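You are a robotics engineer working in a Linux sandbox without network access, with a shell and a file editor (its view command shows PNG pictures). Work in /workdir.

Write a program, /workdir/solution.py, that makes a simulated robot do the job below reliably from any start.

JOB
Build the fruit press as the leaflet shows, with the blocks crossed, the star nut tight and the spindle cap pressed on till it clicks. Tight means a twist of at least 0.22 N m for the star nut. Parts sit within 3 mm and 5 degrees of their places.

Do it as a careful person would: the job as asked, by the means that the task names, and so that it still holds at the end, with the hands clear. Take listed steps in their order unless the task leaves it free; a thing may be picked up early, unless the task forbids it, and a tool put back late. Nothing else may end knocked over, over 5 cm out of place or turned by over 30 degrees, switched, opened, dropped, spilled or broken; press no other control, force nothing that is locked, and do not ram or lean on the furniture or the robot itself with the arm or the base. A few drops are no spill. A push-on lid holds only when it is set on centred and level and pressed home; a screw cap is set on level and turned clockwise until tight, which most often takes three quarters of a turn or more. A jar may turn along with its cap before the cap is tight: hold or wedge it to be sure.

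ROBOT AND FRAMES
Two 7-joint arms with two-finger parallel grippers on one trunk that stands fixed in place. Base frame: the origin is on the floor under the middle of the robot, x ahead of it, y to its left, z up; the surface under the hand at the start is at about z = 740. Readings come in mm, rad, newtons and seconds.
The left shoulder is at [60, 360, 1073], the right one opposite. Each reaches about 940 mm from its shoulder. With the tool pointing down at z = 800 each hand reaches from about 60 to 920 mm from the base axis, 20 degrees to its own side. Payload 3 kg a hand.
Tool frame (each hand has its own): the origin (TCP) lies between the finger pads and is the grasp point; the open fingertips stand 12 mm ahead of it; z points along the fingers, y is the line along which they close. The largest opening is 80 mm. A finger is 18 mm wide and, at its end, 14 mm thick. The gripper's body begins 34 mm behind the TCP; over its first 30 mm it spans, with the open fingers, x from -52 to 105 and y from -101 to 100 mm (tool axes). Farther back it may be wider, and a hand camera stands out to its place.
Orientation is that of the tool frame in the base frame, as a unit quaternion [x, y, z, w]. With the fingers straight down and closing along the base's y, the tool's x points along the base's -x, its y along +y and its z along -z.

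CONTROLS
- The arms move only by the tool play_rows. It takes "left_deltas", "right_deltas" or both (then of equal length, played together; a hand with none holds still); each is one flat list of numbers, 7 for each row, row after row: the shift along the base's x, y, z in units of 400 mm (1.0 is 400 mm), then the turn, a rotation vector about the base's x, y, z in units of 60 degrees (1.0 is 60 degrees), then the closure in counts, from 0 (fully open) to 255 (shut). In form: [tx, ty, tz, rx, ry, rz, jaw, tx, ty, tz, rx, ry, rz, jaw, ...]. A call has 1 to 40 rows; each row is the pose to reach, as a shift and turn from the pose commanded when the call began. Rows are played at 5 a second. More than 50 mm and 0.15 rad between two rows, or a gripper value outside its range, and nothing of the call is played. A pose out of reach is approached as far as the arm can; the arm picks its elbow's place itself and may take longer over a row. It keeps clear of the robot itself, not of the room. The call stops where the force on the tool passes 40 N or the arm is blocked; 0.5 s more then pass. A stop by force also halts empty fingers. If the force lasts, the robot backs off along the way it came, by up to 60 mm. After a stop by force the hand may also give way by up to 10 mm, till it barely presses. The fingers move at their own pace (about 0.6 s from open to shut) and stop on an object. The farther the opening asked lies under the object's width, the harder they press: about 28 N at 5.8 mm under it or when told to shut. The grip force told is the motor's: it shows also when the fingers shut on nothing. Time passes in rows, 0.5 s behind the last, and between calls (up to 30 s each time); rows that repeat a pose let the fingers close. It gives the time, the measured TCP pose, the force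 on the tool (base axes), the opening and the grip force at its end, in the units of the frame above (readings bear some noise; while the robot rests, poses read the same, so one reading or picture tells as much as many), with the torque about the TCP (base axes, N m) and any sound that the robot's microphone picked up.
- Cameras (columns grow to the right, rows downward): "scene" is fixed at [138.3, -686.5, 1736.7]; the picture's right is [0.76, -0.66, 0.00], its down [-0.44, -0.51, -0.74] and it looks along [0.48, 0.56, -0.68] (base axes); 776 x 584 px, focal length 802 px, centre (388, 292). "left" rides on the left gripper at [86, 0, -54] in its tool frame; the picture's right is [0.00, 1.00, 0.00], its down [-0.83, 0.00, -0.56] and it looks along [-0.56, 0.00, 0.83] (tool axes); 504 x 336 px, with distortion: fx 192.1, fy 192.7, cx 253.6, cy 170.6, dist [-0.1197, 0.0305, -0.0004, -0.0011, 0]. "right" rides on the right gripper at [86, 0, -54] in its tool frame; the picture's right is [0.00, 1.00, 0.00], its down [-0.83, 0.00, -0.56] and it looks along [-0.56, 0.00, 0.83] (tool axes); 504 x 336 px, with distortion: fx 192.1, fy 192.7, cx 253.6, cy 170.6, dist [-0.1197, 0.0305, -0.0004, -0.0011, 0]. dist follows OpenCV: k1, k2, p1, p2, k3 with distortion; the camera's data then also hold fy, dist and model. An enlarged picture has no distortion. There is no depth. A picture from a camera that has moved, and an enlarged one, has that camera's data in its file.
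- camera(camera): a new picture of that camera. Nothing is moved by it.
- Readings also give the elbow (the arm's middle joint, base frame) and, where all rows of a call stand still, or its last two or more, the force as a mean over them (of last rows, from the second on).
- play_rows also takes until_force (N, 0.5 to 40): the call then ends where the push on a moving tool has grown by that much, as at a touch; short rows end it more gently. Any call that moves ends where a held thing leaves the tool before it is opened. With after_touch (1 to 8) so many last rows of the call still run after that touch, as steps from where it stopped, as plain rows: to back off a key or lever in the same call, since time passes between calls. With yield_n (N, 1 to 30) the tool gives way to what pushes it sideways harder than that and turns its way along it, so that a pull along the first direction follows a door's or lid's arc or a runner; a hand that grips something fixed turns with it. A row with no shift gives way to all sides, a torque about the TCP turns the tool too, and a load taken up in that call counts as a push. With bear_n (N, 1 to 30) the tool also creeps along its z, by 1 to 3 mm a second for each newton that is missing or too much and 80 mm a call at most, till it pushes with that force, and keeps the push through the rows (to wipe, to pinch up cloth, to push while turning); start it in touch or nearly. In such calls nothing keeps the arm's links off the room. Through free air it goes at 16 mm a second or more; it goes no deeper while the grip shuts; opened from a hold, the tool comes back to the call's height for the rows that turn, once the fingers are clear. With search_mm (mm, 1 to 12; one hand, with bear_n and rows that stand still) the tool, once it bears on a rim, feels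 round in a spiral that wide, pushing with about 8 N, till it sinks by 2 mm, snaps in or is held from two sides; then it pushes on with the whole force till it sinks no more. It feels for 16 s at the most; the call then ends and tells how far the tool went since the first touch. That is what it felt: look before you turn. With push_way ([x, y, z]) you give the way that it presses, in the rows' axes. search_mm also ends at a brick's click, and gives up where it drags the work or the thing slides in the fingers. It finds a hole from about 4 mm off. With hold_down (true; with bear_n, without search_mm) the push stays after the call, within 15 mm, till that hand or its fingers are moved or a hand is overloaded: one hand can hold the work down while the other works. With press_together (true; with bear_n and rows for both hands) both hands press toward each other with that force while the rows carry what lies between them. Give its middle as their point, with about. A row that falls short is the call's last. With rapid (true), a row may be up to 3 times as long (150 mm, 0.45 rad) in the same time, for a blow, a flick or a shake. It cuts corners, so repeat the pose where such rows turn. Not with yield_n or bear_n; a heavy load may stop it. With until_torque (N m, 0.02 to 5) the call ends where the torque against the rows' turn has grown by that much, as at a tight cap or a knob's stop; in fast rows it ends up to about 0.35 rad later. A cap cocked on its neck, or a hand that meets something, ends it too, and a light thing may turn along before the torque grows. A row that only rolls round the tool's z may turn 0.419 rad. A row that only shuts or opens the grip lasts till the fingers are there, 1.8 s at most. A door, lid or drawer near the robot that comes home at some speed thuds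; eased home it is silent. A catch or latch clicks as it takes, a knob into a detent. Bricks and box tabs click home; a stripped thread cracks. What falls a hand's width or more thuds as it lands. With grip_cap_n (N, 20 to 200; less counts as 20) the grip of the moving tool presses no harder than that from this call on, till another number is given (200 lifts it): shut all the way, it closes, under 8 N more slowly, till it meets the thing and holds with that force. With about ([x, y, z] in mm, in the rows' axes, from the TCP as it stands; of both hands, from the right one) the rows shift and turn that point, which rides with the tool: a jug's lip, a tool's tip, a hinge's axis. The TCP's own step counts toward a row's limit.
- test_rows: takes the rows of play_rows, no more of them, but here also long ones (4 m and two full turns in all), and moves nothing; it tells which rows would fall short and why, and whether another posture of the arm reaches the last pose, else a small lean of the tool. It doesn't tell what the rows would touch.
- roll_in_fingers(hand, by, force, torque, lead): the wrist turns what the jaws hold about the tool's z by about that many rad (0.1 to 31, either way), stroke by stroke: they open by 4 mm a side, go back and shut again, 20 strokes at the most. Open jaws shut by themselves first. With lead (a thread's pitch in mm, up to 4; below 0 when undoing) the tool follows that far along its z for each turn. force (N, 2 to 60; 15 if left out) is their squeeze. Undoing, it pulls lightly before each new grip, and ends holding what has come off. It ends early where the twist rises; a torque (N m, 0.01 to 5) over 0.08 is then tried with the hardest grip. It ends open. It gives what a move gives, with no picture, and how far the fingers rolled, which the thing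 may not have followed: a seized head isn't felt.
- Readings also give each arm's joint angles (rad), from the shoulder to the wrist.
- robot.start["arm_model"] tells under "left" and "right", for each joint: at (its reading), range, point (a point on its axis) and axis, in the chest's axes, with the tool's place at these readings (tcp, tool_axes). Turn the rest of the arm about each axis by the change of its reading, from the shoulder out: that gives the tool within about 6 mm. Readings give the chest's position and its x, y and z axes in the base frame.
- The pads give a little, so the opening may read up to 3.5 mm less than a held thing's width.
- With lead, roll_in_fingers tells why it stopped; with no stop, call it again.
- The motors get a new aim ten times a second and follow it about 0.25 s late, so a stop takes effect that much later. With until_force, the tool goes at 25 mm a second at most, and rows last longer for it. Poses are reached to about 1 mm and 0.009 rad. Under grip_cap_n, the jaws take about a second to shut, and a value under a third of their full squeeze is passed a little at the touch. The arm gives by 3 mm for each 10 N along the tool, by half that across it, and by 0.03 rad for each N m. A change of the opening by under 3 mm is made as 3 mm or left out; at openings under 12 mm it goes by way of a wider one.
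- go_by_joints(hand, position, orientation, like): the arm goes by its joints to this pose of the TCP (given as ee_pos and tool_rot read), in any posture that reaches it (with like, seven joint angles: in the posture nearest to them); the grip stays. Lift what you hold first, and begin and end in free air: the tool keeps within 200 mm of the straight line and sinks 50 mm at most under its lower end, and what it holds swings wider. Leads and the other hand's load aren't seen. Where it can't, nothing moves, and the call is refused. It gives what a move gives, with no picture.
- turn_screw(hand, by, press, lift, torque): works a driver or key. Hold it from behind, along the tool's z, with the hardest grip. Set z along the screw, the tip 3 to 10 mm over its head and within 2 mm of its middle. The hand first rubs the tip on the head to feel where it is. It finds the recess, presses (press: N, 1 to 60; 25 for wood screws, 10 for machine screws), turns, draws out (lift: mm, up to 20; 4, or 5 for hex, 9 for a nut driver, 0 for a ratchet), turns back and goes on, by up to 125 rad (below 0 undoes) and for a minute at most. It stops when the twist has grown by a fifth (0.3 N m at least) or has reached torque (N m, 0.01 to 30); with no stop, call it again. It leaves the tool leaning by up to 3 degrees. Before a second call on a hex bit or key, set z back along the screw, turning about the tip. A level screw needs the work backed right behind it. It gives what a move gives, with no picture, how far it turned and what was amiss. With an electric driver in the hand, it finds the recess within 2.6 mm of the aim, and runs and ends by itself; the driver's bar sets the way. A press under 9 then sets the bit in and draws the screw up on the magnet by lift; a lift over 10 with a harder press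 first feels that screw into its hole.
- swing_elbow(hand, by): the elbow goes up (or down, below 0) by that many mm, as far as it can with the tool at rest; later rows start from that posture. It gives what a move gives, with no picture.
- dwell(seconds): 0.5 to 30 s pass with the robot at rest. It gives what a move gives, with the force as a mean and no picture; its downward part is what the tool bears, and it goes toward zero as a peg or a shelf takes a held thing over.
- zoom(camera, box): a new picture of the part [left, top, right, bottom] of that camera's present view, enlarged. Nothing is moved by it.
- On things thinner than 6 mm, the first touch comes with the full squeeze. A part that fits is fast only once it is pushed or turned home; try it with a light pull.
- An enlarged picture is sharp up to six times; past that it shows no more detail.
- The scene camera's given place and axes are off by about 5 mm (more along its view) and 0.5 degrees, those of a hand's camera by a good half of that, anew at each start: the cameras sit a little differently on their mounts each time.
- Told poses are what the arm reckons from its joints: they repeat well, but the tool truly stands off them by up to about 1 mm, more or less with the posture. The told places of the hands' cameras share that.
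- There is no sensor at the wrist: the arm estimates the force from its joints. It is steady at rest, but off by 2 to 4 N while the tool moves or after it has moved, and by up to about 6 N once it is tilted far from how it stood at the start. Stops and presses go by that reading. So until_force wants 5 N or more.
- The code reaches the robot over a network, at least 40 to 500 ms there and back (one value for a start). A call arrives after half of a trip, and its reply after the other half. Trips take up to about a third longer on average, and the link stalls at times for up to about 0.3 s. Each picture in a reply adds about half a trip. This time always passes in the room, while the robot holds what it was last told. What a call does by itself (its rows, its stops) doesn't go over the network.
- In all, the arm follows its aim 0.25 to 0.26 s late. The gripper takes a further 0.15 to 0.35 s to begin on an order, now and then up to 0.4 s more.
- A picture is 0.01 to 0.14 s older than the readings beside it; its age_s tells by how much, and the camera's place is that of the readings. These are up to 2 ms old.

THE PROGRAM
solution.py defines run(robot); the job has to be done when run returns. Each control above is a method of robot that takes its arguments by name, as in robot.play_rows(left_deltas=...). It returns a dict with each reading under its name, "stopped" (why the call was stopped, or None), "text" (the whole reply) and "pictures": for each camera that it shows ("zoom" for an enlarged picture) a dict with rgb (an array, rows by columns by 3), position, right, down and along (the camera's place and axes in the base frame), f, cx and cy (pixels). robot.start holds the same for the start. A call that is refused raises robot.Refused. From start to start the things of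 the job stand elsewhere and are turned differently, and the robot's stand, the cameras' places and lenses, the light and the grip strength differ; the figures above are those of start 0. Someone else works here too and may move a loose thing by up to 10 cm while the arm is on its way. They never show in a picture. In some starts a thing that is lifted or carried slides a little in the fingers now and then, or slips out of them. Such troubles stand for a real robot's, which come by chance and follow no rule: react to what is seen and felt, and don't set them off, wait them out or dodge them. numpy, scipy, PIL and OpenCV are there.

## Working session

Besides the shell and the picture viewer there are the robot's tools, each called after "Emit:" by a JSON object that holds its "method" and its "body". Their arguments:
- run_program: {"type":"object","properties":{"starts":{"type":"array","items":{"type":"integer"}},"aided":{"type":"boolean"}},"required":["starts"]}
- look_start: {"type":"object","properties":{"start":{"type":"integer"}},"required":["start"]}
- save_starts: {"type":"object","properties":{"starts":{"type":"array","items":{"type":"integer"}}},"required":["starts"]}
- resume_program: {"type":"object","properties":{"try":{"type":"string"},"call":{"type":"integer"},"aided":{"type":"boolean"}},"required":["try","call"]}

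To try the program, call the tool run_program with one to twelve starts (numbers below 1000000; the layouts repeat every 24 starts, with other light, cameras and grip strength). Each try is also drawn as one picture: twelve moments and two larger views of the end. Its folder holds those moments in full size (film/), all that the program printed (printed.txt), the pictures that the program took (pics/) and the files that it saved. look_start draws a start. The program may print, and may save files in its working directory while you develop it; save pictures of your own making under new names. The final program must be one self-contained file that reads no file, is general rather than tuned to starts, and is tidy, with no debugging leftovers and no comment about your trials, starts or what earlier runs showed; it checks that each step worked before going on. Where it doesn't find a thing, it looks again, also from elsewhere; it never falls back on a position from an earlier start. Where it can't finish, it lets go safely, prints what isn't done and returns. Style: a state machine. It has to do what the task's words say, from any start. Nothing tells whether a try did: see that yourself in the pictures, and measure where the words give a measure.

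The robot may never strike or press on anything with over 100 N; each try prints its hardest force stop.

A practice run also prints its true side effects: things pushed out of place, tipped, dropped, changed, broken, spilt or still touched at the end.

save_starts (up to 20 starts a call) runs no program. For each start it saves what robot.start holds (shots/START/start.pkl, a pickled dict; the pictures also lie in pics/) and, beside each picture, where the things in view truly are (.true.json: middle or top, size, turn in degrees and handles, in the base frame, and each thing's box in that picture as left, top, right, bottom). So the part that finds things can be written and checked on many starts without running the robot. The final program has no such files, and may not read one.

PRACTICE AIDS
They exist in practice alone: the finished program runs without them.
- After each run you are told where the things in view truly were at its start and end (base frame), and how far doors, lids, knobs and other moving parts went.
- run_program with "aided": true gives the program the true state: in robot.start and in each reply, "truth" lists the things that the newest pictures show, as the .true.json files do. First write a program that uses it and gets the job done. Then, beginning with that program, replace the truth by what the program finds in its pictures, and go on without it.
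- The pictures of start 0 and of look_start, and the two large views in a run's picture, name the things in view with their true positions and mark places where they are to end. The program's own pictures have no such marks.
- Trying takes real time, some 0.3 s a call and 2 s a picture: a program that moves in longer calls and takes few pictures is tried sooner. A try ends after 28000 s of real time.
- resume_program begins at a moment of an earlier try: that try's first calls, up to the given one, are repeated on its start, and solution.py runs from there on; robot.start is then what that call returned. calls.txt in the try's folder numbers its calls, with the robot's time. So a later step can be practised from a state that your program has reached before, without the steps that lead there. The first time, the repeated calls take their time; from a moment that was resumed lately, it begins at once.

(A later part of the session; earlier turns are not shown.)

```bash
cd /workdir; cat src/h_builder.py
```

```text
# ---------------------------------------------------------------------------------------------
# The state machine

class State(Enum):
    SURVEY = auto()
    CHOOSE = auto()
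    CALIBRATE = auto()
    EXAMINE = auto()
    PICK = auto()
    SLIDE = auto()
    GAUGE = auto()
    SET_DOWN = auto()
    INSERT = auto()
    VERIFY = auto()
    TIGHTEN = auto()
    PRESS = auto()
    RECOVER = auto()
    INSPECT = auto()
    LEAVE = auto()
    DONE = auto()


LOOKOUTS = [[("left", 660, 400), ("left", 660, 130), ("right", 660, -130), ("right", 660, -380)],
            [("left", 790, 400), ("left", 790, 130)],
            [("left", 570, 400), ("left", 570, 130)],
            [("right", 790, -130), ("right", 790, -380), ("right", 570, -130), ("right", 570, -380)]]
CALIBRATION_POSES = [(-170, 34), (-185, 8), (-115, 18), (-55, 0), (0, -18), (55, 0)]    # turn and lean, degrees
FRAME_OUTLINE = np.vstack([at_height(circle(68, 12), RING_TOP), (0, 0, SPINDLE_TOP)])
NUDGES = [(0, -1.3), (0, 1.3), (1.3, 0), (-1.3, 0)]                                     # in the axes of a part that sticks
CLEAR_HEIGHT = 1010.0


class Builder:
    def __init__(self, robot):
        self.robot = robot
        self.arms = {side: Arm(robot, side) for side in ("left", "right")}
        self.bench = Bench()
        self.planner = Planner(self.bench, list(self.arms.values()))
        self.frame_goal = None
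        self.arranged = False
        self.job = None
        self.held = None            # pose of the job's thing in the tool, while the jaws hold it
        self.grasp_width = None     # how wide the jaws stood when that pose was found
        self.trouble = None
        self.patience = 30          # how many more setbacks and detours are put up with
        self.surveys = self.strokes = 0
        self.state = State.SURVEY

    def run(self):
        while self.state is not State.DONE:
            try:
                self.state = getattr(self, self.state.name.lower())()
            except (Trouble, self.robot.Refused) as trouble:
                print(f"{self.state.name.lower()}: {trouble}")
                self.trouble = trouble
                self.patience -= 1
                self.state = State.RECOVER if self.patience > -8 else State.DONE
        self.report()

    def report(self):
        bench = self.bench
        undone = [f"a {step.kind.name} is not in place" for step in STEPS if step not in bench.built]
        undone += ["the star nut is not tight"] * (not bench.tight) + ["the cap has not clicked"] * (not bench.clicked)
        print("Not done: " + "; ".join(undone) if undone else "The fruit press is built.")

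    # Moving about

    def travel(self, arm, goal):
        """Up, across and down to the goal, clear of all that is known."""
        load = self.job.thing if self.held is not None and arm is self.job.arm else None
        relief, start = self.bench.relief(without=load), arm.tool
        skin = hand_skin(arm.opening) if load is None else np.vstack([hand_skin(arm.width), apply(self.held, load.kind.skin)])
        level, margin = 0.0, 15 if load is None else 25
        for step in (start, *arm.between(start, goal, pace=15.0)):
            points = np.vstack([apply(step, skin), arm.forearm(step)])
            level = max(level, step[2, 3] + max(relief.overlap(points, 12), TABLE + 20 - points[:, 2].min()) + margin)
        if start[2, 3] < level:
            arm.go(shift(z=level - start[2, 3]) @ start)
        arm.cruise(shift(z=max(0.0, level - goal[2, 3])) @ goal)
        if goal[2, 3] < level:
            arm.go(goal)

    def take_turn(self, arm):
        """Gets the other arm out of the way."""
        for other in self.arms.values():
            if other is not arm and apart(other.tool, other.rest)[0] > 30:
                self.travel(other, other.rest)

    def let_go(self):
        self.job.arm.set_opening(self.job.grip.width + self.job.grip.slack)
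        self.held = None

    def holds(self, thing):
        return self.held is not None and thing is self.job.thing

    # Looking

    def sight(self, view, thing, reach, rise, screens=()):
        """Brings the pose of a resting thing up to date."""
        kind, shape, guess = thing.kind, thing.kind.shape, thing.pose
        screens = [*screens, *((other.kind.shape, other.pose) for other in self.bench.things()
                               if other is not thing and not self.holds(other) and apart(other.pose, guess)[0] < 220)]
        twist = 0.0 if thing.is_round else min(0.2, reach / 50)
        sighting = locate(view, shape, guess, reach, rise, twist, screens, 4 if reach > 5 else 1)
        if kind is CAP and reach > 5:
            spot = upright((*thing.middle[:2], apply(guess, kind.skin)[:, 2].min()))
            other = max((locate(view, shape, spot @ lie.pose, reach, 3, lie.period / 2, screens, 3) for lie in kind.lies
                         if lie.period or abs(lie.pose[2, 2] - guess[2, 2]) > 0.5), key=lambda found: found.evidence)
            sighting = other if other.evidence > sighting.evidence + 3 else sighting
        if sighting.score < 0.75 * kind.least:
            raise Trouble(f"the {kind.name} doesn't show where it was", suspect=thing)
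        thing.pose = sighting.pose

    def look_at(self, arm, thing, reach, rise, screens=()):
        outline = FRAME_OUTLINE if thing.kind is FRAME_KIND else thing.kind.shape.bounds
        points = apply(thing.pose, outline)
        view = arm.look(np.vstack([points + reach + 3, points - reach - 3]), least=45.0)
        self.sight(view, thing, reach, rise, screens)
        return view

    def has_slid(self, view):
        """Whether there are signs that the held thing isn't in the jaws as it was."""
        job, shape, guess = self.job, self.job.thing.kind.shape, view.tool @ self.held
        screens = [(part.kind.shape, part.pose) for part in self.bench.press()]
        kept = fit([view], shape, guess, view.tool, (0.7, 0.5, 0.7, 0.005, 0.01, 0.005), screens)
        slid = search([view], shape, guess, view.tool, lattice(x=span(7, 0.7), z=span(7, 0.7), ry=span(0.24, 0.03)),
                           (1.5, 0.7, 1.5, 0.01, 0.03, 0.01), screens)
        signs = kept.score < 0.58 or slid.evidence - kept.evidence > 0.1 * slid.count or abs(job.arm.width - self.grasp_width) > 0.35
        return signs and job.gaugings < job.tries + 2


    def sight_seat(self, view, part, lifts, twist):
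        """Finds how high a part sits on the spindle or in its slot, and how it is turned. Tells if it shows at all."""
        shape, axes = part.kind.shape, part.pose
        screens = [(other.kind.shape, other.pose) for other in self.bench.press() if other is not part]
        spread = (0.15, 0.15, 2, 0.003, 0.003, 0.03 if twist else 1e-5)
        sighting = fit([view], shape, axes, axes, spread, screens)
        found = search([view], shape, axes, axes, lattice(z=np.arange(*lifts, 0.5), rz=span(twist, 0.02)), spread, screens, 2)
        if found.score > sighting.score + (0.1 if sighting.score > 0.7 else 0.0):
            sighting = found
        change = inv(axes) @ sighting.pose
        part.seat = part.seat @ upright((0, 0, change[2, 3]), yaw_of(change))
        return sighting.score > 0.35

    def look_over_seat(self, reach):
        """Looks at the frame and the held part together."""
        arm, shape, frame = self.job.arm, self.job.thing.kind.shape, self.bench.frame
        view = arm.look(np.vstack([apply(frame.pose, FRAME_OUTLINE), apply(arm.tool @ self.held, shape.bounds)]))
        self.sight(view, frame, reach, 2, [(shape, view.tool @ self.held)])
        return view

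    def over_seat(self, lift, aside=(0, 0)):
        """The tool's pose that has the held part so far over its seat, and so far aside in its own axes."""
        return self.bench.frame.pose @ self.job.target @ shift(*aside, lift) @ inv(self.held)

    def lift_over(self, goal):
        return self.job.arm.tool[2, 3] - goal[2, 3]

    # States

    def survey(self):
        """Looks over the table from above till all that is needed is found; each time from other spots."""
        bench, views, searched = self.bench, [], 0
        nudge = turned((min(self.surveys, 1) * 35, 0), 2.4 * self.surveys)
        self.surveys += 1
        bench.room[:] = 0
        for lookouts in LOOKOUTS:
            for side, *spot in lookouts:
                arm = self.arms[side]
                self.take_turn(arm)
                if self.held is None:
                    arm.opening = FULL_OPENING
                self.travel(arm, arm.vantage(np.append(spot + nudge, TABLE), PI, rad(34), 400))
                views.append(arm.look(apply(arm.tool @ CAMERA_IN_TOOL, [(-300, -270, 400), (300, 170, 400)])))
                bench.note_room(views[-1])
            if bench.frame.pose is None:
                bench.find_frame(views)
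            if bench.rack.pose is None:
                bench.find_rack(views)
            if bench.frame.pose is not None and bench.rack.pose is not None:
                bench.find_parts(views[searched:])
                searched = len(views)
                if not any(bench.lacking(kind) for kind in KINDS):
                    break
        for kind in KINDS:
            if searched and bench.lacking(kind):
                bench.find_stray(kind, views)
        return State.CHOOSE

    def choose(self):
        bench = self.bench
        if self.held is not None:
            return State.INSERT if self.job.step else State.SET_DOWN
        if self.patience <= 0:
            return State.LEAVE
        if bench.frame.pose is None or bench.rack.pose is None:
            self.patience -= 4
            return State.SURVEY
        if NUT_STEP in bench.built and not bench.tight:
            return State.TIGHTEN
        if len(bench.built) == len(STEPS):
            return State.INSPECT
        wanted = bench.next_steps()[0].kind
        if not any(thing.kind is wanted for thing in bench.loose):
            print(f"no {wanted.name} is in sight")
            self.patience -= 4
            return State.SURVEY
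        job = None
        if not self.arranged:
            if self.frame_goal is None:
                self.frame_goal = self.planner.frame_place()
            job = self.planner.arranging_job(self.frame_goal)
            self.arranged = job is None
        job = job or self.planner.next_job()
        if job is None:
            print(f"no hand can bring a {wanted.name} to its place")
            for thing in [thing for thing in bench.loose if thing.kind is wanted]:
                bench.forget(thing)
            self.frame_goal, self.arranged = None, False
            self.patience -= 4
            return State.SURVEY
        self.job, job.thing.pose = job, job.start
        self.take_turn(job.arm)
        if not job.arm.calibrated:
            return State.CALIBRATE
        return State.EXAMINE if job.thing.doubtful and job.thing is not bench.frame else State.PICK

    def calibrate(self):
        """Finds how the camera sits on its mount, from pictures of the frame taken all round."""
        arm, frame, views = self.job.arm, self.bench.frame, []
        for turn, lean in CALIBRATION_POSES:
            middle = apply(frame.pose, (0, 0, RING_TOP))
            self.travel(arm, arm.vantage(middle, arm.bearing(middle) + arm.sense * rad(turn), rad(lean), 215, aside=35))
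            views.append((self.look_at(arm, frame, 18, 10), frame.pose))
        marks = np.vstack([at_height(circle(60, 4), RING_TOP), (0, 0, SPINDLE_TOP)])
        for _ in range(2):
            fits = [fit([view], FRAME, where, shift(*apply(where, (0, 0, RING_TOP))), (5, 5, 5, 0.03, 0.03, 0.03)).pose
                    for view, where in views]
            seen = [apply(inv(view.camera) @ where, marks) for (view, _), where in zip(views, fits)]

            def misses(amounts):
                mount, where = pose(amounts[:3], amounts[3:6]), frame.pose @ upright(amounts[6:9], amounts[9])
                return np.ravel([apply(view.told @ mount, points) - apply(where, marks) for (view, _), points in zip(views, seen)])

            amounts = least_squares(misses, np.zeros(10), loss="soft_l1", x_scale=[1, 1, 1, 0.01, 0.01, 0.01, 1, 1, 1, 0.01]).x
            error = np.sqrt(np.mean(misses(amounts) ** 2))
            if error > 1.5:
                raise Trouble("the pictures of the frame don't agree")
            arm.mount, frame.pose = pose(amounts[:3], amounts[3:6]), frame.pose @ upright(amounts[6:9], amounts[9])
            views = [(View(view.picture, arm.mount, view.width), frame.pose) for view, _ in views]
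        arm.calibrated = True
        return State.CHOOSE

    def examine(self):
        """Looks from three sides at a thing that may be tipped, or gone."""
        arm, thing = self.job.arm, self.job.thing
        shape, views = thing.kind.shape, []
        bounds = np.vstack([apply(thing.pose, shape.bounds) + margin for margin in (-30, 30)])
        for turn in rad([-180, -100, 0]):
            self.travel(arm, arm.vantage(thing.middle, arm.bearing(thing.middle) + arm.sense * turn, rad(8), 320))
            views.append(arm.look(bounds))
        sighting = pinpoint(views, shape, thing.pose, 0.0 if thing.is_round else 0.2, self.bench.screens(thing.middle, without=thing))
        if sighting.score + sighting.closure < 0.9:
            raise Trouble(f"the {thing.kind.name} is not there", missing=thing)
        thing.pose, thing.doubtful, thing.examined = sighting.pose, False, True
        return State.CHOOSE

    def pick(self):
        job = self.job
        arm, thing, grip = job.arm, job.thing, job.grip
        planned, on_level = thing.pose, thing.kind is STAVE and thing.pose[2, 3] > TABLE + 5 and abs(thing.pose[2, 2]) > 0.999
        arm.opening = min(grip.width + grip.slack, FULL_OPENING)
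        self.travel(arm, shift(z=HOVER) @ thing.pose @ grip.tool)
        self.look_at(arm, thing, 15, 0 if on_level else 10)
        if apart(thing.pose, planned)[1] > 0.3 or norm((thing.pose - planned)[2, :3]) > 0.1:
            raise Trouble(f"the {thing.kind.name} lies otherwise than it seemed")
        clear = apply(thing.pose, thing.kind.skin)[:, 2].max() + 5 - apply(thing.pose, grip.skin)[:, 2].min()
        arm.go(shift(z=min(clear, HOVER)) @ thing.pose @ grip.tool, pace=20.0)
        self.look_at(arm, thing, 4, 0 if on_level else 2)
        goal = thing.pose @ grip.tool
        arm.settle(shift(z=self.lift_over(goal)) @ goal, within=0.8)
        if arm.move(goal, pace=4.0, until_force=8) and apart(arm.tool, goal)[0] > 2.5:
            thing.shunned.append(goal)
            raise Trouble(f"the fingers met something over the {thing.kind.name}", suspect=thing)
        self.look_at(arm, thing, 3, 0 if on_level else 1)
        arm.settle(thing.pose @ grip.tool, within=0.6)
        arm.set_opening(0)
        if not arm.spans(grip.width):
            raise Trouble(f"the jaws missed the {thing.kind.name}", suspect=thing)
        if thing is self.bench.frame:
            return State.SLIDE
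        self.held = inv(arm.tool) @ thing.pose
        self.held[1, 3] = inv(grip.tool)[1, 3]
        job.start = job.start if job.tries else thing.pose
        arm.go(shift(z=26) @ arm.tool, pace=8.0)
        self.grasp_width = arm.width
        return State.INSERT if job.step else State.SET_DOWN

    def slide(self):
        """Draws the frame over the table by its upper ring. The hand also pulls upward, so that the frame doesn't tip."""
        job, frame = self.job, self.bench.frame
        arm, start, way = job.arm, job.arm.tool, place_of(job.target - frame.pose) * (1, 1, 0)
        path = [(0, 2), (0, 4), (0, 6), *((share, 7 + 2 * share) for share in np.linspace(0, 1, int(norm(way) / 4) + 2)),
                (1, 6), (0.99, 3), (0.99, 1), (0.99, 1)]
        stopped = arm.play([shift(*share * way + (0, 0, lift)) @ start for share, lift in path])
        frame.pose = shift(*place_of(arm.tool - start)[:2]) @ frame.pose
        self.let_go()
        self.patience -= 1
        arm.go(shift(z=HOVER + 40) @ arm.tool, pace=15.0)
        self.look_at(arm, frame, 25, 2)
        arm.require(stopped)
        return State.CHOOSE

    def gauge(self):
        """Shows the held thing to the other hand's camera, which tells its tilt; the hand's own then tells its place."""
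        job = self.job
        arm, shape = job.arm, job.thing.kind.shape
        other = next(other for other in self.arms.values() if other is not arm)
        job.gaugings += 1
        self.travel(arm, hand_pose((540, arm.sense * 120, 1000), PI, rad(35)))
        guess = arm.tool @ self.held
        bounds = np.vstack([apply(guess, shape.bounds) + margin for margin in (-20, 20)])
        self.travel(other, other.vantage(bounds.mean(0), -other.sense * PI / 2, rad(-35), 420))
        across, own, hand = other.look(bounds), arm.look(bounds), hand_screens(arm.tool, arm.width)
        axes = arm.tool
        shifts, stiff = lattice(x=span(6, 0.6), z=span(6, 0.6)), (1.5, 0.5, 1.5, 0.003, 0.003, 0.003)
        kept = search([across], shape, guess, axes, shifts, stiff, hand), fit([own], shape, guess, axes, (0.5, *stiff[1:]))
        tilted = search([across], shape, guess, axes, lattice(x=span(20, 1), z=span(20, 1), ry=span(0.45, 0.03)),
                               (3, 0.5, 3, 0.003, 0.05, 0.003), hand)
        slid = tilted, search([own], shape, tilted.pose, axes, shifts, stiff)
        self.grasp_width = arm.width
        if sum(found.evidence for found in slid) > sum(found.evidence + 0.05 * found.count for found in kept):
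            self.held = inv(axes) @ slid[1].pose
            job.grip = Grip(inv(self.held), job.grip.width, job.grip.slack)
            if job.step and not self.planner.reseat(job):
                job.step, job.target = None, job.start
        return State.CHOOSE

    def set_down(self):
        job = self.job
        arm, thing = job.arm, job.thing
        self.take_turn(arm)
        self.travel(arm, shift(z=32) @ job.target @ inv(self.held))
        if self.has_slid(arm.look(apply(arm.tool @ self.held, thing.kind.shape.bounds))):
            return State.GAUGE
        goal = job.target @ inv(self.held)
        arm.settle(shift(z=32) @ goal, within=0.8)
        touched = arm.move(shift(z=-12) @ goal, pace=2.0, until_force=6)
        if not touched or not arm.spans(job.grip.width) or (self.lift_over(goal) > 10 and job.tries < 5):
            raise Trouble(f"the {thing.kind.name} has not come to stand")
        thing.pose, thing.examined, thing.shunned = shift(*place_of(arm.tool - goal)) @ job.target, False, []
        self.let_go()
        self.patience -= 1
        arm.go(shift(z=45) @ arm.tool, pace=15.0)
        self.look_at(arm, thing, 8, 4)
        return State.CHOOSE

    def insert(self):
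        job = self.job
        arm, step = job.arm, job.step
        entry = step.entry - step.seat[2, 3]
        self.take_turn(arm)
        self.travel(arm, self.over_seat(entry + 28))
        if self.has_slid(self.look_over_seat(8)):
            return State.GAUGE
        arm.settle(self.over_seat(entry + 28), within=1.0)
        arm.require(arm.move(self.over_seat(entry + 3), pace=5.0, until_force=9))
        self.look_over_seat(2)
        arm.settle(self.over_seat(entry + 3), within=0.6)
        arm.heard, end = "", step.slide or -4
        if not arm.move(self.over_seat(entry - 5), pace=1.0, until_force=9):
            arm.move(*(self.over_seat(lift, (0, aside)) for lift, aside in step.bow), self.over_seat(end), pace=4.0, until_force=9)
        for aside in NUDGES:
            lift = self.lift_over(self.over_seat(0))
            if lift < step.slide + 6 or lift > entry + 3 or not arm.spans(job.grip.width):
                break
            arm.go(self.over_seat(lift + 3), pace=3.0)
            if not arm.move(self.over_seat(lift + 3, aside), self.over_seat(lift - 4, aside), pace=1.5, until_force=12):
                arm.move(self.over_seat(end), pace=3.0, until_force=10)
        if self.lift_over(self.over_seat(0)) > step.slide + 6 or not arm.spans(job.grip.width):
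            raise Trouble(f"the {step.kind.name} doesn't go in")
        if step is CAP_STEP:
            return State.PRESS
        self.let_go()
        return State.VERIFY

    def verify(self):
        """Looks at the part aslant, in doubt from several sides; one that isn't seated is taken up again."""
        job, bench = self.job, self.bench
        arm, kind, heading, faults = job.arm, job.thing.kind, yaw_of(job.arm.tool), []
        job.thing.pose = bench.frame.pose @ job.target
        top = apply(job.thing.pose, (0, 0, max(kind.skin[:, 2].max(), RING_TOP - job.target[2, 3])))
        for swing in rad([0, 50, -50, 100, -100]):
            part = Fitted(kind, bench.frame, job.target)
            self.travel(arm, arm.vantage(top, heading + swing, rad(8), 190))
            view = self.look_at(arm, bench.frame, 3, 2, [(kind.shape, part.pose)])
            if not self.sight_seat(view, part, (-4, 25), 0.16 if kind.period else 0):
                continue
            lift, turn = apart(job.target, part.seat)
            if lift < 5 and (turn < rad(3.5) or kind is NUT):
                bench.loose.remove(job.thing)
                bench.built[job.step] = part
                return State.CHOOSE
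            if any(apart(fault, part.seat)[0] < 2.5 for fault in faults):
                print(f"the {kind.name} is {lift:.0f} mm and {np.degrees(turn):.0f} degrees off its seat")
                job.thing.pose, job.tries = part.pose, job.tries + 1
                self.patience -= 1
                return State.PICK if self.patience > 0 else State.LEAVE
            faults.append(part.seat)
        raise Trouble(f"the {kind.name} doesn't show in the press", missing=job.thing)

    def tighten(self):
        """One stroke on the star nut. It is tight when the hand's twist falls far enough as the jaws let go."""
        bench, nut = self.bench, self.bench.built[NUT_STEP]
        self.strokes += 1
        if self.strokes > 24:
            return State.LEAVE
        hold = self.planner.wrench_hold(nut)
        arm, grasp = hold.arm, inv(nut.pose) @ hold.pose @ WRENCH.tool
        self.take_turn(arm)
        arm.opening = WRENCH.width + WRENCH.slack
        self.travel(arm, shift(z=35) @ nut.pose @ grasp)
        if not self.sight_seat(self.look_at(arm, bench.frame, 3, 2), nut, (-3, 3), 0.3):
            raise Trouble("the star nut doesn't show on the spindle")
        arm.go(nut.pose @ grasp, pace=10.0)
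        arm.settle(nut.pose @ grasp, within=0.6)
        arm.set_opening(0)
        if not arm.spans(WRENCH.width):
            raise Trouble("the jaws missed the star nut")
        arm.go(shift(z=-1) @ arm.tool)
        axis, heading, height = place_of(nut.pose), arm.heading(arm.tool, arm.roll), nut.seat[2, 3] - NUT_HOME
        if arm.screw(axis, arm.clockwise_room(arm.tool) - 0.5, LEAD, 0.04 if height < 3.5 else 0.2, until_torque=0.3):
            for _ in range(10):
                if arm.torque[2] < 0.5:
                    arm.screw(axis, rad(2), LEAD, 0.04)
        twist, turn = arm.torque[2], heading - arm.heading(arm.tool, arm.roll)
        arm.set_opening(WRENCH.width + WRENCH.slack)
        nut.seat = nut.seat @ upright((0, 0, -LEAD * turn / (2 * PI)), -turn)
        bench.tight = twist - arm.torque[2] > 0.36 and nut.seat[2, 3] < NUT_HOME + 2.5
        return State.CHOOSE

    def press(self):
        """Pushes the cap down on the spindle, harder each time, till it clicks."""
        arm = self.job.arm
        for force in (12, 20, 30, None):
            self.bench.clicked = "snap" in arm.heard or "click" in arm.heard
            if self.bench.clicked:
                self.let_go()
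                return State.VERIFY
            if force:
                arm.move(self.over_seat(-6), pace=1.0, until_force=force)
        raise Trouble("the cap doesn't click")

    def recover(self):
        """Gets the hands clear, then tries again, puts the load down or looks for what is missing."""
        bench, job = self.bench, self.job
        suspect, missing = (getattr(self.trouble, name, None) for name in ("suspect", "missing"))
        if suspect is not None:
            suspect.doubtful = True
            if suspect is bench.frame or suspect.examined:
                missing = suspect
        lost = self.held is not None and not job.arm.spans(job.grip.width)
        lost_in_press = lost and job.step and norm(place_of(job.arm.tool - self.over_seat(0))[:2]) < 6
        if lost:
            self.held, missing = None, job.thing
        for arm in self.arms.values():
            if arm.opening == 0 and self.held is None:
                arm.set_opening(max(arm.width + 10, job.grip.width + job.grip.slack))
            if arm.tool[2, 3] < CLEAR_HEIGHT - 5:
                arm.move(shift(z=CLEAR_HEIGHT - arm.tool[2, 3]) @ arm.tool, pace=15.0)
        if lost_in_press:
            return State.VERIFY
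        if missing is not None:
            bench.forget(missing)
            if missing is bench.frame:
                self.frame_goal, self.arranged = None, False
            return State.SURVEY
        if self.held is None:
            return State.CHOOSE
        job.tries += 1
        if job.tries > 2 or self.patience <= 0:
            spare = self.planner.spare_place(job) if job.tries > 3 else None
            job.step, job.target = None, job.start if spare is None else spare
        return State.GAUGE if job.tries < 3 and self.patience > 0 else State.CHOOSE

    def inspect(self):
        """A last look at the parts that can have turned or risen since they were built in."""
        bench, arm = self.bench, self.job.arm
        top = apply(bench.frame.pose, (0, 0, RING_TOP + 30))
        self.travel(arm, arm.vantage(top, yaw_of(arm.tool), rad(20), 200))
        view = self.look_at(arm, bench.frame, 3, 2)
        for step, part in bench.built.items():
            if step.kind in (BLOCK, CAP):
                self.sight_seat(view, part, (-3, 3), 0.16 if step.kind.period else 0)
        return State.LEAVE

    def leave(self):
        """Takes both hands well clear of the press."""
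        left, right = self.arms.values()
        self.take_turn(right)
        for arm in (right, left):
            self.travel(arm, arm.home)
        return State.DONE


def run(robot):
    Builder(robot).run()
```

```bash
cd /workdir; cat dev/mk.sh dev/ed.py dev/lib.py dev/f.sh dev/s.sh; ls dev; cat dev/debug.py 2>/dev/null
```

```text
#!/bin/bash
# mk.sh [final | config-lines-file]
cd /workdir
if [ "$1" = final ]; then cat src/*.py > solution.py; else
python - "$@" <<'PY'
import sys,glob
s=''.join(open(f).read() for f in sorted(glob.glob('src/*.py')))
cfg='\n'.join(open(a).read() if a.endswith('.py') else ("RESUME=%r"%('/workdir/'+a) if a.endswith('.pkl') else a) for a in sys.argv[1:])
open('solution.py','w').write(s+open('dev/hooks.py').read().replace('#CONFIG',cfg))
PY
fi
python -m py_compile solution.py
def ed(f,*pairs):
    import glob
    p=glob.glob('/workdir/src/'+f+'_*.py')[0];s=open(p).read()
    for a,b in zip(pairs[::2],pairs[1::2]):
        assert s.count(a)==1,(s.count(a),a)
        s=s.replace(a,b)
    open(p,'w').write(s)
def method(f,name,text):
    """replace a def (any indent) by text"""
    import glob,re
    p=glob.glob('/workdir/src/'+f+'_*.py')[0];L=open(p).read().split('\n')
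    i=[k for k,l in enumerate(L) if re.match(r'\s*def '+name+r'\(',l)];assert len(i)==1,(name,i);i=i[0]
    ind=len(L[i])-len(L[i].lstrip());j=i+1
    while j<len(L) and (not L[j].strip() or len(L[j])-len(L[j].lstrip())>ind): j+=1
    while not L[j-1].strip(): j-=1
    L[i:j]=text.strip('\n').split('\n') if text.strip() else []
    open(p,'w').write('\n'.join(L))
import pickle,sys,time,glob,os
for _f in sorted(glob.glob('/workdir/src/*.py')): exec(compile(open(_f).read(),_f,'exec'))
np.set_printoptions(suppress=True,linewidth=200,precision=2)
def P(T): return '(%.1f %.1f %.1f y%.1f)'%(*place_of(T),np.degrees(yaw_of(T)))
def V(run,n): return View(*pickle.load(open(glob.glob(f'/workdir/runs/{run}*/ov/{n:04d}.pkl')[0],'rb')))
def overlay(v,items,sc=2):
    im=cv2.resize(np.ascontiguousarray(v.picture['rgb'][...,::-1]),(504*sc,336*sc),interpolation=cv2.INTER_CUBIC);f=np.array([504*sc/v.image.shape[1],336*sc/v.image.shape[0]])
    for sh,T,scr in items:
        for p in v.pixels(apply(T,v.edges_of(sh,T,scr)[0])): cv2.circle(im,tuple(np.round(((p+.5)*f-.5)*16).astype(int)),14,(255,0,255),-1,cv2.LINE_AA,4)
    return im
def tile(ims,cols):
    ims=list(ims)
    while len(ims)%cols: ims.append(ims[0]*0)
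    cv2.imwrite('/workdir/dev/m.png',np.vstack([np.hstack(ims[i:i+cols]) for i in range(0,len(ims),cols)]))
def dims(make,p0,obs,round_=False):
    """fit sizes with the height fixed; obs: (view,pose,screens)"""
    p=np.array(p0,float);poses=[o[1] for o in obs]
    for it in range(4):
        sh=make(*p);J=[];R=[];W=[];n=len(p)
        for i,(v,_,scr) in enumerate(obs):
            T=poses[i]=v.fit(sh,poses[i],shift(*place_of(poses[i])),(3,3,1e-3,1e-5,1e-5,1e-5 if round_ else .05),scr,(4,3,2)).pose
            eye=apply(inv(T),place_of(v.camera));pts,tan=sh.edges(eye);ok=~sh.hides(pts,eye)&v.sees(apply(T,pts),scr)
            px=v.pixels(apply(T,pts[ok]));ways=v.ways(pts[ok],tan[ok],T);ac=turned(ways,PI/2);off,st=v.nearest_edges(px,ways,3)
            j=np.zeros((len(px),n+2*len(obs)))
            for k in range(n):
                q=make(*(p+1e-3*np.eye(n)[k])).edges(eye)[0]
                if len(q)==len(pts): j[:,k]=((v.pixels(apply(T,q[ok]))-px)*ac).sum(1)/1e-3
            for k in range(2): j[:,n+2*i+k]=((v.pixels(apply(T,pts[ok])+1e-3*np.eye(3)[k])-px)*ac).sum(1)/1e-3
            J.append(j);R.append(off);W.append(np.minimum(st/15,1)/(1+(off/1.2)**2))
        J,R,W=np.vstack(J),np.hstack(R),np.hstack(W)
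        p+=np.linalg.solve(J.T@(J*W[:,None])+2*np.eye(J.shape[1]),J.T@(W*R))[:n]
    return p
def B(run,call=None,state=''):
    """the builder as it was saved"""
    d=glob.glob(f'/workdir/runs/{run}' if run.endswith('/') else f'/workdir/runs/{run}*')[0]
    f=sorted(glob.glob(d+'/st/%s_%s*.pkl'%('%04d'%call if call is not None else '[0-9]*',state)))[-1]
    t={}
    for n,v in globals().items():
        if isinstance(v,(type,Shape)): t['g:'+n]=v
        if isinstance(v,Kind):
            t['k:'+n]=v;t['s:'+n]=v.shape
            for i,g in enumerate(v.grips+v.shifting_grips): t['p:%s:%d'%(n,i)]=g
    for i,s in enumerate(STEPS): t['t:%d'%i]=s
    for s in State: t['e:'+s.name]=s
    t['w']=WRENCH;t['robot']=None
    for s,l in pickle.load(open(d+'/st/lens.pkl','rb')).items(): t['lens:'+s]=l
    class Up(pickle.Unpickler):
        def persistent_load(self,k): return t.get(k)
    b=Up(open(f,'rb')).load();b.bench.room=b.bench.room.astype(float);b.bench.__dict__.setdefault('vanished',[]);[x.__dict__.setdefault('shunned',[]) for x in b.bench.things()]
    return b
R=${R:-026}
g () { awk -v a=$2 -v b=$3 '{if(match($0,/#[0-9]+/)){n=substr($0,RSTART+1,RLENGTH-1)+0} if(n>=a&&n<=b)print}' runs/${R}_start$1/log.txt | cut -c1-${4:-190}; }
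h () { g $1 $2 $3 400 | grep -v -E "fit #[0-9]+ frame|== (CHOOSE|RECOVER)" | sed 's/ E\[[^]]*\]//; s/ T\[[^]]*\]//; s/{.until_force.: \([0-9]*\)}/U\1/' | cut -c1-${4:-135}; }
f () { g $1 $2 $3 400 | grep -v -E "fit #|EXTRA|SEAT" | sed 's/ T\[[^]]*\]//; s/{.until_force.: \([0-9]*\)}/U\1/' | cut -c1-${4:-150}; }
#!/bin/bash
# short account of runs
cd /workdir
for d in runs/$1*; do echo "--- $d $(tail -1 $d/printed.txt | cut -c1-100) $(grep -o 'cpu[0-9]*' $d/log.txt | tail -1)"; awk '/^== /{s=$2" "$3} /^!!|EXTRA/{print s, $0}' $d/log.txt | cut -c1-230 | head -${2:-12}; done
base.py
bench0.pkl
bench1.pkl
bench3.pkl
bench9.pkl
c1.py
c2.py
det.pkl
e1.py
e2.py
e3.py
e4.py
e5.py
ed.py
f.sh
g1.pkl
g1.py
g2.pkl
g2.py
g3.py
g4.pkl
g4.py
g5.py
g6.py
gfit.py
hooks.py
k1.py
k2.py
l1.py
leaf.png
lib.py
m.png
m2.png
mk.sh
mont.py
p1.py
p2.py
p3.py
p4.py
post.pkl
s.sh
s2.py
s3.py
s4.py
s5.py
s6.py
show.py
st1.py
stitch.py
t.py
tools.py
v1.py
v2.py
v3.py
v4.py
v5.py
v6.py
x1.py
x2.py
x3.py
x4.py
x5.py
x6.py
```

```bash
cd /workdir; cat dev/hooks.py; cat dev/p1.py dev/p3.py dev/p4.py dev/e5.py dev/l1.py; df -h /workdir | tail -1
```

```text
# ======== development harness ========
import pickle, sys, types, os, io, time
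np.set_printoptions(suppress=True, linewidth=200, precision=2)
def P(T): return '(%.1f %.1f %.1f|%.1f %.1f %.1f)' % (*place_of(T), *np.degrees(rotvec_of(T)))
_G = globals()
def _table():
    t = {}
    for n, v in _G.items():
        if isinstance(v, type) and v.__module__ == __name__ or isinstance(v, Shape): t['g:' + n] = v
        if isinstance(v, Kind):
            t['k:' + n] = v; t['s:' + n] = v.shape
            for i, g in enumerate(v.grips + v.shifting_grips): t['p:%s:%d' % (n, i)] = g
    for i, s in enumerate(STEPS): t['t:%d' % i] = s
    t['w'] = WRENCH
    for s in State: t['e:' + s.name] = s
    return t
class Spy:
    def __init__(self, robot): self._r = robot; self.n = 0; self.start = robot.start; self.Refused = robot.Refused; self.t = 0
    def __getattr__(self, name):
        f = getattr(self._r, name)
        def call(**k):
            self.n += 1
            r = self.last = f(**k)
            if 't' in r: self.t = r['t']
            if name == 'play_rows':
                s = 'left' if 'left_deltas' in k else 'right'
                o = {a: b for a, b in k.items() if 'deltas' not in a}
                snd = r.get('sound') or r.get('sounds') or ''
                LOG('  #%d t%.0f %s rows %d %s -> %s F%s T%s w%.1f g%.0f E%s %s %s' % (self.n, self.t, s[0], len(k[s + '_deltas']) // 7, o or '', r[s + '_ee_pos'], r[s + '_contact_force'], r[s + '_ft_torque'], r[s + '_grip_width'], r[s + '_grip_force'], np.round(r[s + '_elbow']).astype(int), (r['stopped'] or '')[:70].replace('stopped in ', '').replace('the force on the tool changed by as much as was asked', 'touch'), snd))
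                x = [k + ': ' + str(v) for k, v in r.items() if not k.startswith(('left', 'right', 'chest', 'stopped', 'text', 'pictures', 'truth')) and k != 't']; x and LOG('    EXTRA', x)
            elif name == 'zoom': r['pictures']['zoom']['n'] = self.n
            else: LOG('  #%d' % self.n, name, k, r[k.get('hand', 'left') + '_elbow'], r['stopped'] or '', [k + ': ' + str(v) for k, v in r.items() if not k.startswith(('left', 'right', 'chest', 'stopped', 'text', 'pictures'))])
            return r
        return call
KEYS = set()
_log = open('log.txt', 'w', buffering=1)
def LOG(*a): _log.write(' '.join(map(str, a)) + '\n')
_print = print
def print(*a): _print(*a); LOG('!!', *a)
def dump(b, path):
    t = {id(v): k for k, v in _table().items()}; t[id(b.robot)] = 'robot'
    for a in b.arms.values(): t[id(a.lens)] = 'lens:' + a.side
    class Pk(pickle.Pickler):
        def persistent_id(self, o): return t.get(id(o))
    b.trouble = b.trouble and Trouble(str(b.trouble), getattr(b.trouble, 'suspect', None), getattr(b.trouble, 'missing', None))
    room = b.bench.room; b.bench.room = room.astype(np.float16)
    with open(path, 'wb') as f: Pk(f).dump(b)
    b.bench.room = room
def load(robot, path):
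    t = _table(); t['robot'] = robot
    for s, l in pickle.load(open(os.path.dirname(path) + '/lens.pkl', 'rb')).items(): t['lens:' + s] = l
    class Up(pickle.Unpickler):
        def persistent_load(self, k): return t.get(k)
    b = Up(open(path, 'rb')).load(); b.bench.room = b.bench.room.astype(float)
    b.bench.__dict__.setdefault('vanished', [])
    for x in b.bench.things(): x.__dict__.setdefault('shunned', [])
    if b.job and not hasattr(b.job, 'start'):
        j = b.job; turn = j.grasp @ inv(j.grip.tool); j.thing.pose = j.start = j.thing.pose @ turn; j.target = j.target @ turn; j.gaugings = 0; b.grasp_width = j.arm.width
        if b.held is not None: b.held = b.held @ turn
    return b
def name_of(shape): return next((v.name for v in _G.values() if isinstance(v, Kind) and v.shape is shape), 'x').split()[0]
_fit = fit
QUIET = [False]; HELD = []
_sh = Builder.has_slid
def has_slid(self, view, *a, **k):
    HELD.append(view.tool @ self.held); h = self.held
    try:
        r = _sh(self, view, *a, **k)
        if r: LOG('!! SLID?', view.picture['n'], self.job.thing.kind.name, self.job.arm.width, self.grasp_width)
        return r
    finally: HELD.clear()
Builder.has_slid = has_slid
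_ga = Builder.gauge
def gauge(self):
    h = self.held; r = _ga(self); LOG('!! GAUGED', P(self.held @ inv(h)), 'step', self.job.step and STEPS.index(self.job.step)); return r
Builder.gauge = gauge
_lg = Builder.let_go
def let_go(self):
    j = self.job
    if j.step and self.held is not None: LOG('   LETGO', j.thing.kind.name, P(inv(self.bench.frame.pose @ j.target) @ j.arm.tool @ self.held), 'roll %.2f %.2f stretch %.0f' % (j.arm.roll, *j.arm.posture(j.arm.tool)[::-1]))
    _lg(self)
Builder.let_go = let_go
def fit(views, shape, start, axes, spread, screens=(), **k):
    r = _fit(views, shape, start, axes, spread, screens, **k); self = views[0]
    n = self.picture.get('n'); key = (n, id(shape))
    if not QUIET[0] and n and (HELD or r.evidence > BEST.get(key, -1e9) + 1):
        BEST[key] = r.evidence
        LOG('    fit #%d %s %.2f/%d %s' % (n, name_of(shape), r.score, r.count, P(r.pose)), *(['d', (place_of(r.pose) - place_of(HELD[0] if HELD else start)).round(1), np.degrees(rotvec_of(inv(HELD[0] if HELD else start) @ r.pose)).round(1)] if HELD else []))
        if not hasattr(self, 'ov'): self.ov = cv2.resize(np.ascontiguousarray(self.picture['rgb'][..., ::-1]), None, fx=2, fy=2, interpolation=cv2.INTER_CUBIC)
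        for p in self.pixels(apply(r.pose, self.edges_of(shape, r.pose, screens)[0])):
            cv2.circle(self.ov, tuple(np.round((2 * p + .5) * 16).astype(int)), 14, (0, 255, 0) if shape is FRAME else (255, 0, 255), -1, cv2.LINE_AA, 4)
        cv2.imwrite('ov/%04d.jpg' % n, self.ov)
    return r
BEST = {}
_ss = Builder.sight_seat
def sight_seat(self, view, part, *a):
    h = part.seat; r = _ss(self, view, part, *a); LOG('   SEAT', part.kind.name, r, P(part.seat), P(inv(h) @ part.seat)); return r
Builder.sight_seat = sight_seat
def quiet(cls, name):
    f = getattr(cls, name)
    def g(*a, **k):
        q = QUIET[0]; QUIET[0] = True
        try: return f(*a, **k)
        finally: QUIET[0] = q
    setattr(cls, name, g)
for _n in ('find_frame', 'find_rack', 'find_parts', 'find_stray'): quiet(Bench, _n)
_look = Arm.look
def look(self, *a, **k):
    v = _look(self, *a, **k)
    pickle.dump((v.picture, self.mount, self.width), open('ov/%04d.pkl' % v.picture['n'], 'wb'))
    return v
Arm.look = look
def traced(name):
    f = getattr(Builder, name)
    def g(self):
        dump(self, 'st/%04d_%s.pkl' % (self.robot.n, name))
        j = self.job
        LOG('== %s #%d t%.0f cpu%.0f' % (name.upper(), self.robot.n, self.robot.t, time.process_time()), *((j.thing.kind.name, j.arm.side, 'grip', (j.thing.kind.grips + [j.grip]).index(j.grip), P(j.thing.pose), '->', P(j.target), 'cost %.1f' % j.cost) if j and name == 'pick' else ()))
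        if STOP(self): return State.DONE
        r = f(self)
        if name == 'calibrate': LOG('   mount', P(self.job.arm.mount), 'frame', P(self.bench.frame.pose))
        if name == 'examine': LOG('   examined', P(self.job.thing.pose))
        if name == 'survey': LOG('   found', [(x.kind.name, np.round(place_of(x.pose)).astype(int).tolist()) for x in self.bench.things() if x.kind is not STAVE], [P(x.pose) for x in self.bench.loose[-1:]])
        return r
    setattr(Builder, name, g)
RESUME = None
STOP = lambda b: False
#CONFIG
for _s in State:
    if hasattr(Builder, _s.name.lower()): traced(_s.name.lower())
def run(robot):
    spy = Spy(robot); os.makedirs('ov', exist_ok=True); os.makedirs('st', exist_ok=True)
    if RESUME:
        b = load(spy, RESUME); spy.n = int(os.path.basename(RESUME)[:4])
    else: b = Builder(spy)
    pickle.dump({s: a.lens for s, a in b.arms.items()}, open('st/lens.pkl', 'wb'))
    b.run()
    _print('built', len(b.bench.built), 'calls', spy.n, 't', spy.t)
exec(open('/workdir/dev/lib.py').read())
import copy
def sim(b,name):
    arms=list(b.arms.values());b=b.bench;pl=Planner(b,arms);t=time.time()
    goal=pl.frame_place();print('START',name,P(b.frame.pose),P(goal),'%.1fs'%(time.time()-t),[(k.name,b.lacking(k)) for k in (DRAIN,HALF_PLATE,BLOCK,WASHER,NUT,CAP) if b.lacking(k)]);out=[]
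    for _ in range(30):
        if len(b.built)==len(STEPS): break
        t=time.time()
        try: j=pl.arranging_job(goal) or pl.next_job()
        except Trouble as e: out.append("!!"+str(e));break
        if j is None: out.append("!!NONE");break
        g=(j.thing.kind.grips+[j.grip]).index(j.grip)
        out.append('%s%s%d:%.1f'%(j.thing.kind.name[:2] if j.thing.kind is not STAVE else '',j.arm.side[0].upper(),g,j.cost)+('' if j.step else '->'+P(j.target))+('[%.0fs]'%(time.time()-t) if time.time()-t>2 else ''))
        if j.step: b.loose.remove(j.thing);b.built[j.step]=Fitted(j.thing.kind,b.frame,shift(z=-11*(j.step is NUT_STEP))@j.target)
        else: j.thing.pose=j.target
    print('  ',' '.join(out))
for r in sys.argv[1:]:
    for d in sorted(glob.glob('/workdir/runs/'+r+'*')):
        f=sorted(glob.glob(d+'/st/*_choose.pkl'))[0];n=os.path.basename(d)
        sim(B(n+'/',int(os.path.basename(f)[:4]),'choose'),n)
exec(open('/workdir/dev/lib.py').read())
for run,call,kind in (('027_start12/',None,NUT),('027_start13/',None,WASHER),('027_start22/',None,WASHER),('027_start18/',717,CAP)):
    if call:
        fs=sorted(glob.glob('/workdir/runs/'+run+'st/*_choose.pkl'));call=[int(os.path.basename(f)[:4]) for f in fs if int(os.path.basename(f)[:4])>=call][0]
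    b=B(run,call,'choose');bench=b.bench;th=[t for t in bench.loose if t.kind is kind]
    if not th: th=[t for t in bench.vanished if t.kind is kind][-1:]
    th=th[0];rel=bench.relief(without=th);arm=b.arms['left'];print(run,P(th.pose),'rack',P(bench.rack.pose),'frame',P(bench.frame.pose))
    for i,g in enumerate(kind.grips):
        rows=[]
        for tw in kind.twins(th.pose):
            T=tw@g.tool;s=max(arm.strain(T),arm.strain(shift(z=60)@T))
            rows.append((round(float(np.degrees(yaw_of(T)))),round(float(arm.posture(T)[0])),round(float(s),1),round(rel.overlap(apply(tw,g.skin),0),1),round(rel.overlap(arm.forearm(T),0))))
        rows.sort(key=lambda r:(r[2],r[1]));print(' ',i,rows[:4])
exec(open('/workdir/dev/lib.py').read())
fs=sorted(glob.glob('/workdir/runs/027_start12/st/*_choose.pkl'))
for f in fs[-7:-5]+fs[-2:-1]:
    b=B('027_start12/',int(os.path.basename(f)[:4]),'choose');bench=b.bench;pl=b.planner
    th=[t for t in bench.loose if t.kind is NUT]
    if not th: continue
    th=th[0];print(f[-20:],P(th.pose))
    tk=pl.takes(th);print([(NUT.grips.index(h.grip),h.arm.side[0],round(h.cost,1)) for h in tk])
    se=pl.seatings(NUT_STEP,bench.frame.pose,bench.relief());print([(NUT.grips.index(h.grip),h.arm.side[0],round(h.cost,1)) for h in se])
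    print(np.array(pl.bare_spots(29,[bench.frame.pose])).round().tolist(),bench.front)
cv2.imwrite('/workdir/dev/m.png',cv2.resize(np.clip(bench.room*4,0,255).astype(np.uint8)[::-1,::-1],None,fx=2,fy=2))
import re,glob,sys,numpy as np
for d in sorted(glob.glob('/workdir/runs/%s*'%sys.argv[1])):
    L=open(d+'/log.txt').read();ry=int(re.search(r"'rack', \[\d+, (\d+)",L).group(1));out={'l':[],'r':[]};st=''
    for l in L.split('\n'):
        if l.startswith('=='): st=l.split()[1]
        m=re.match(r"  #(\d+) t\d+ ([lr]) rows.*?-> \[([^\]]*)\].*E\[([^\]]*)\]",l)
        if m: out[m[2]].append((abs(int(m[4].split()[1])),int(m[1]),st[:4],[round(float(x)) for x in m[3].split(',')],m[4].split()[2]))
    print(d[-2:],'wall',ry+385,sorted(out['l'])[::-1][:3],'R',sorted(out['r'])[-1][:3])
exec(open('/workdir/dev/lib.py').read())
for d in sorted(glob.glob('/workdir/runs/023*'))+sorted(glob.glob('/workdir/runs/027*')):
    f=sorted(glob.glob(d+'/st/*_choose.pkl'))[0];n=os.path.basename(d)
    b=B(n+'/',int(os.path.basename(f)[:4]),'choose');sh=b.arms['left'].shoulder;b=b.bench
    print(n[-2:],'F',place_of(b.frame.pose)[:2].round(),'R',place_of(b.rack.pose)[:2].round(),' '.join('%s%s d%.0f'%(t.kind.name[:2],place_of(t.pose).round().astype(int),norm(place_of(t.pose)+(0,0,12)-sh)) for k in SMALL for t in b.loose if t.kind is k))
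print(sh,RACK.bounds.min(0),RACK.bounds.max(0))
/dev/vda        252G  7.7G   74G  10% /
```

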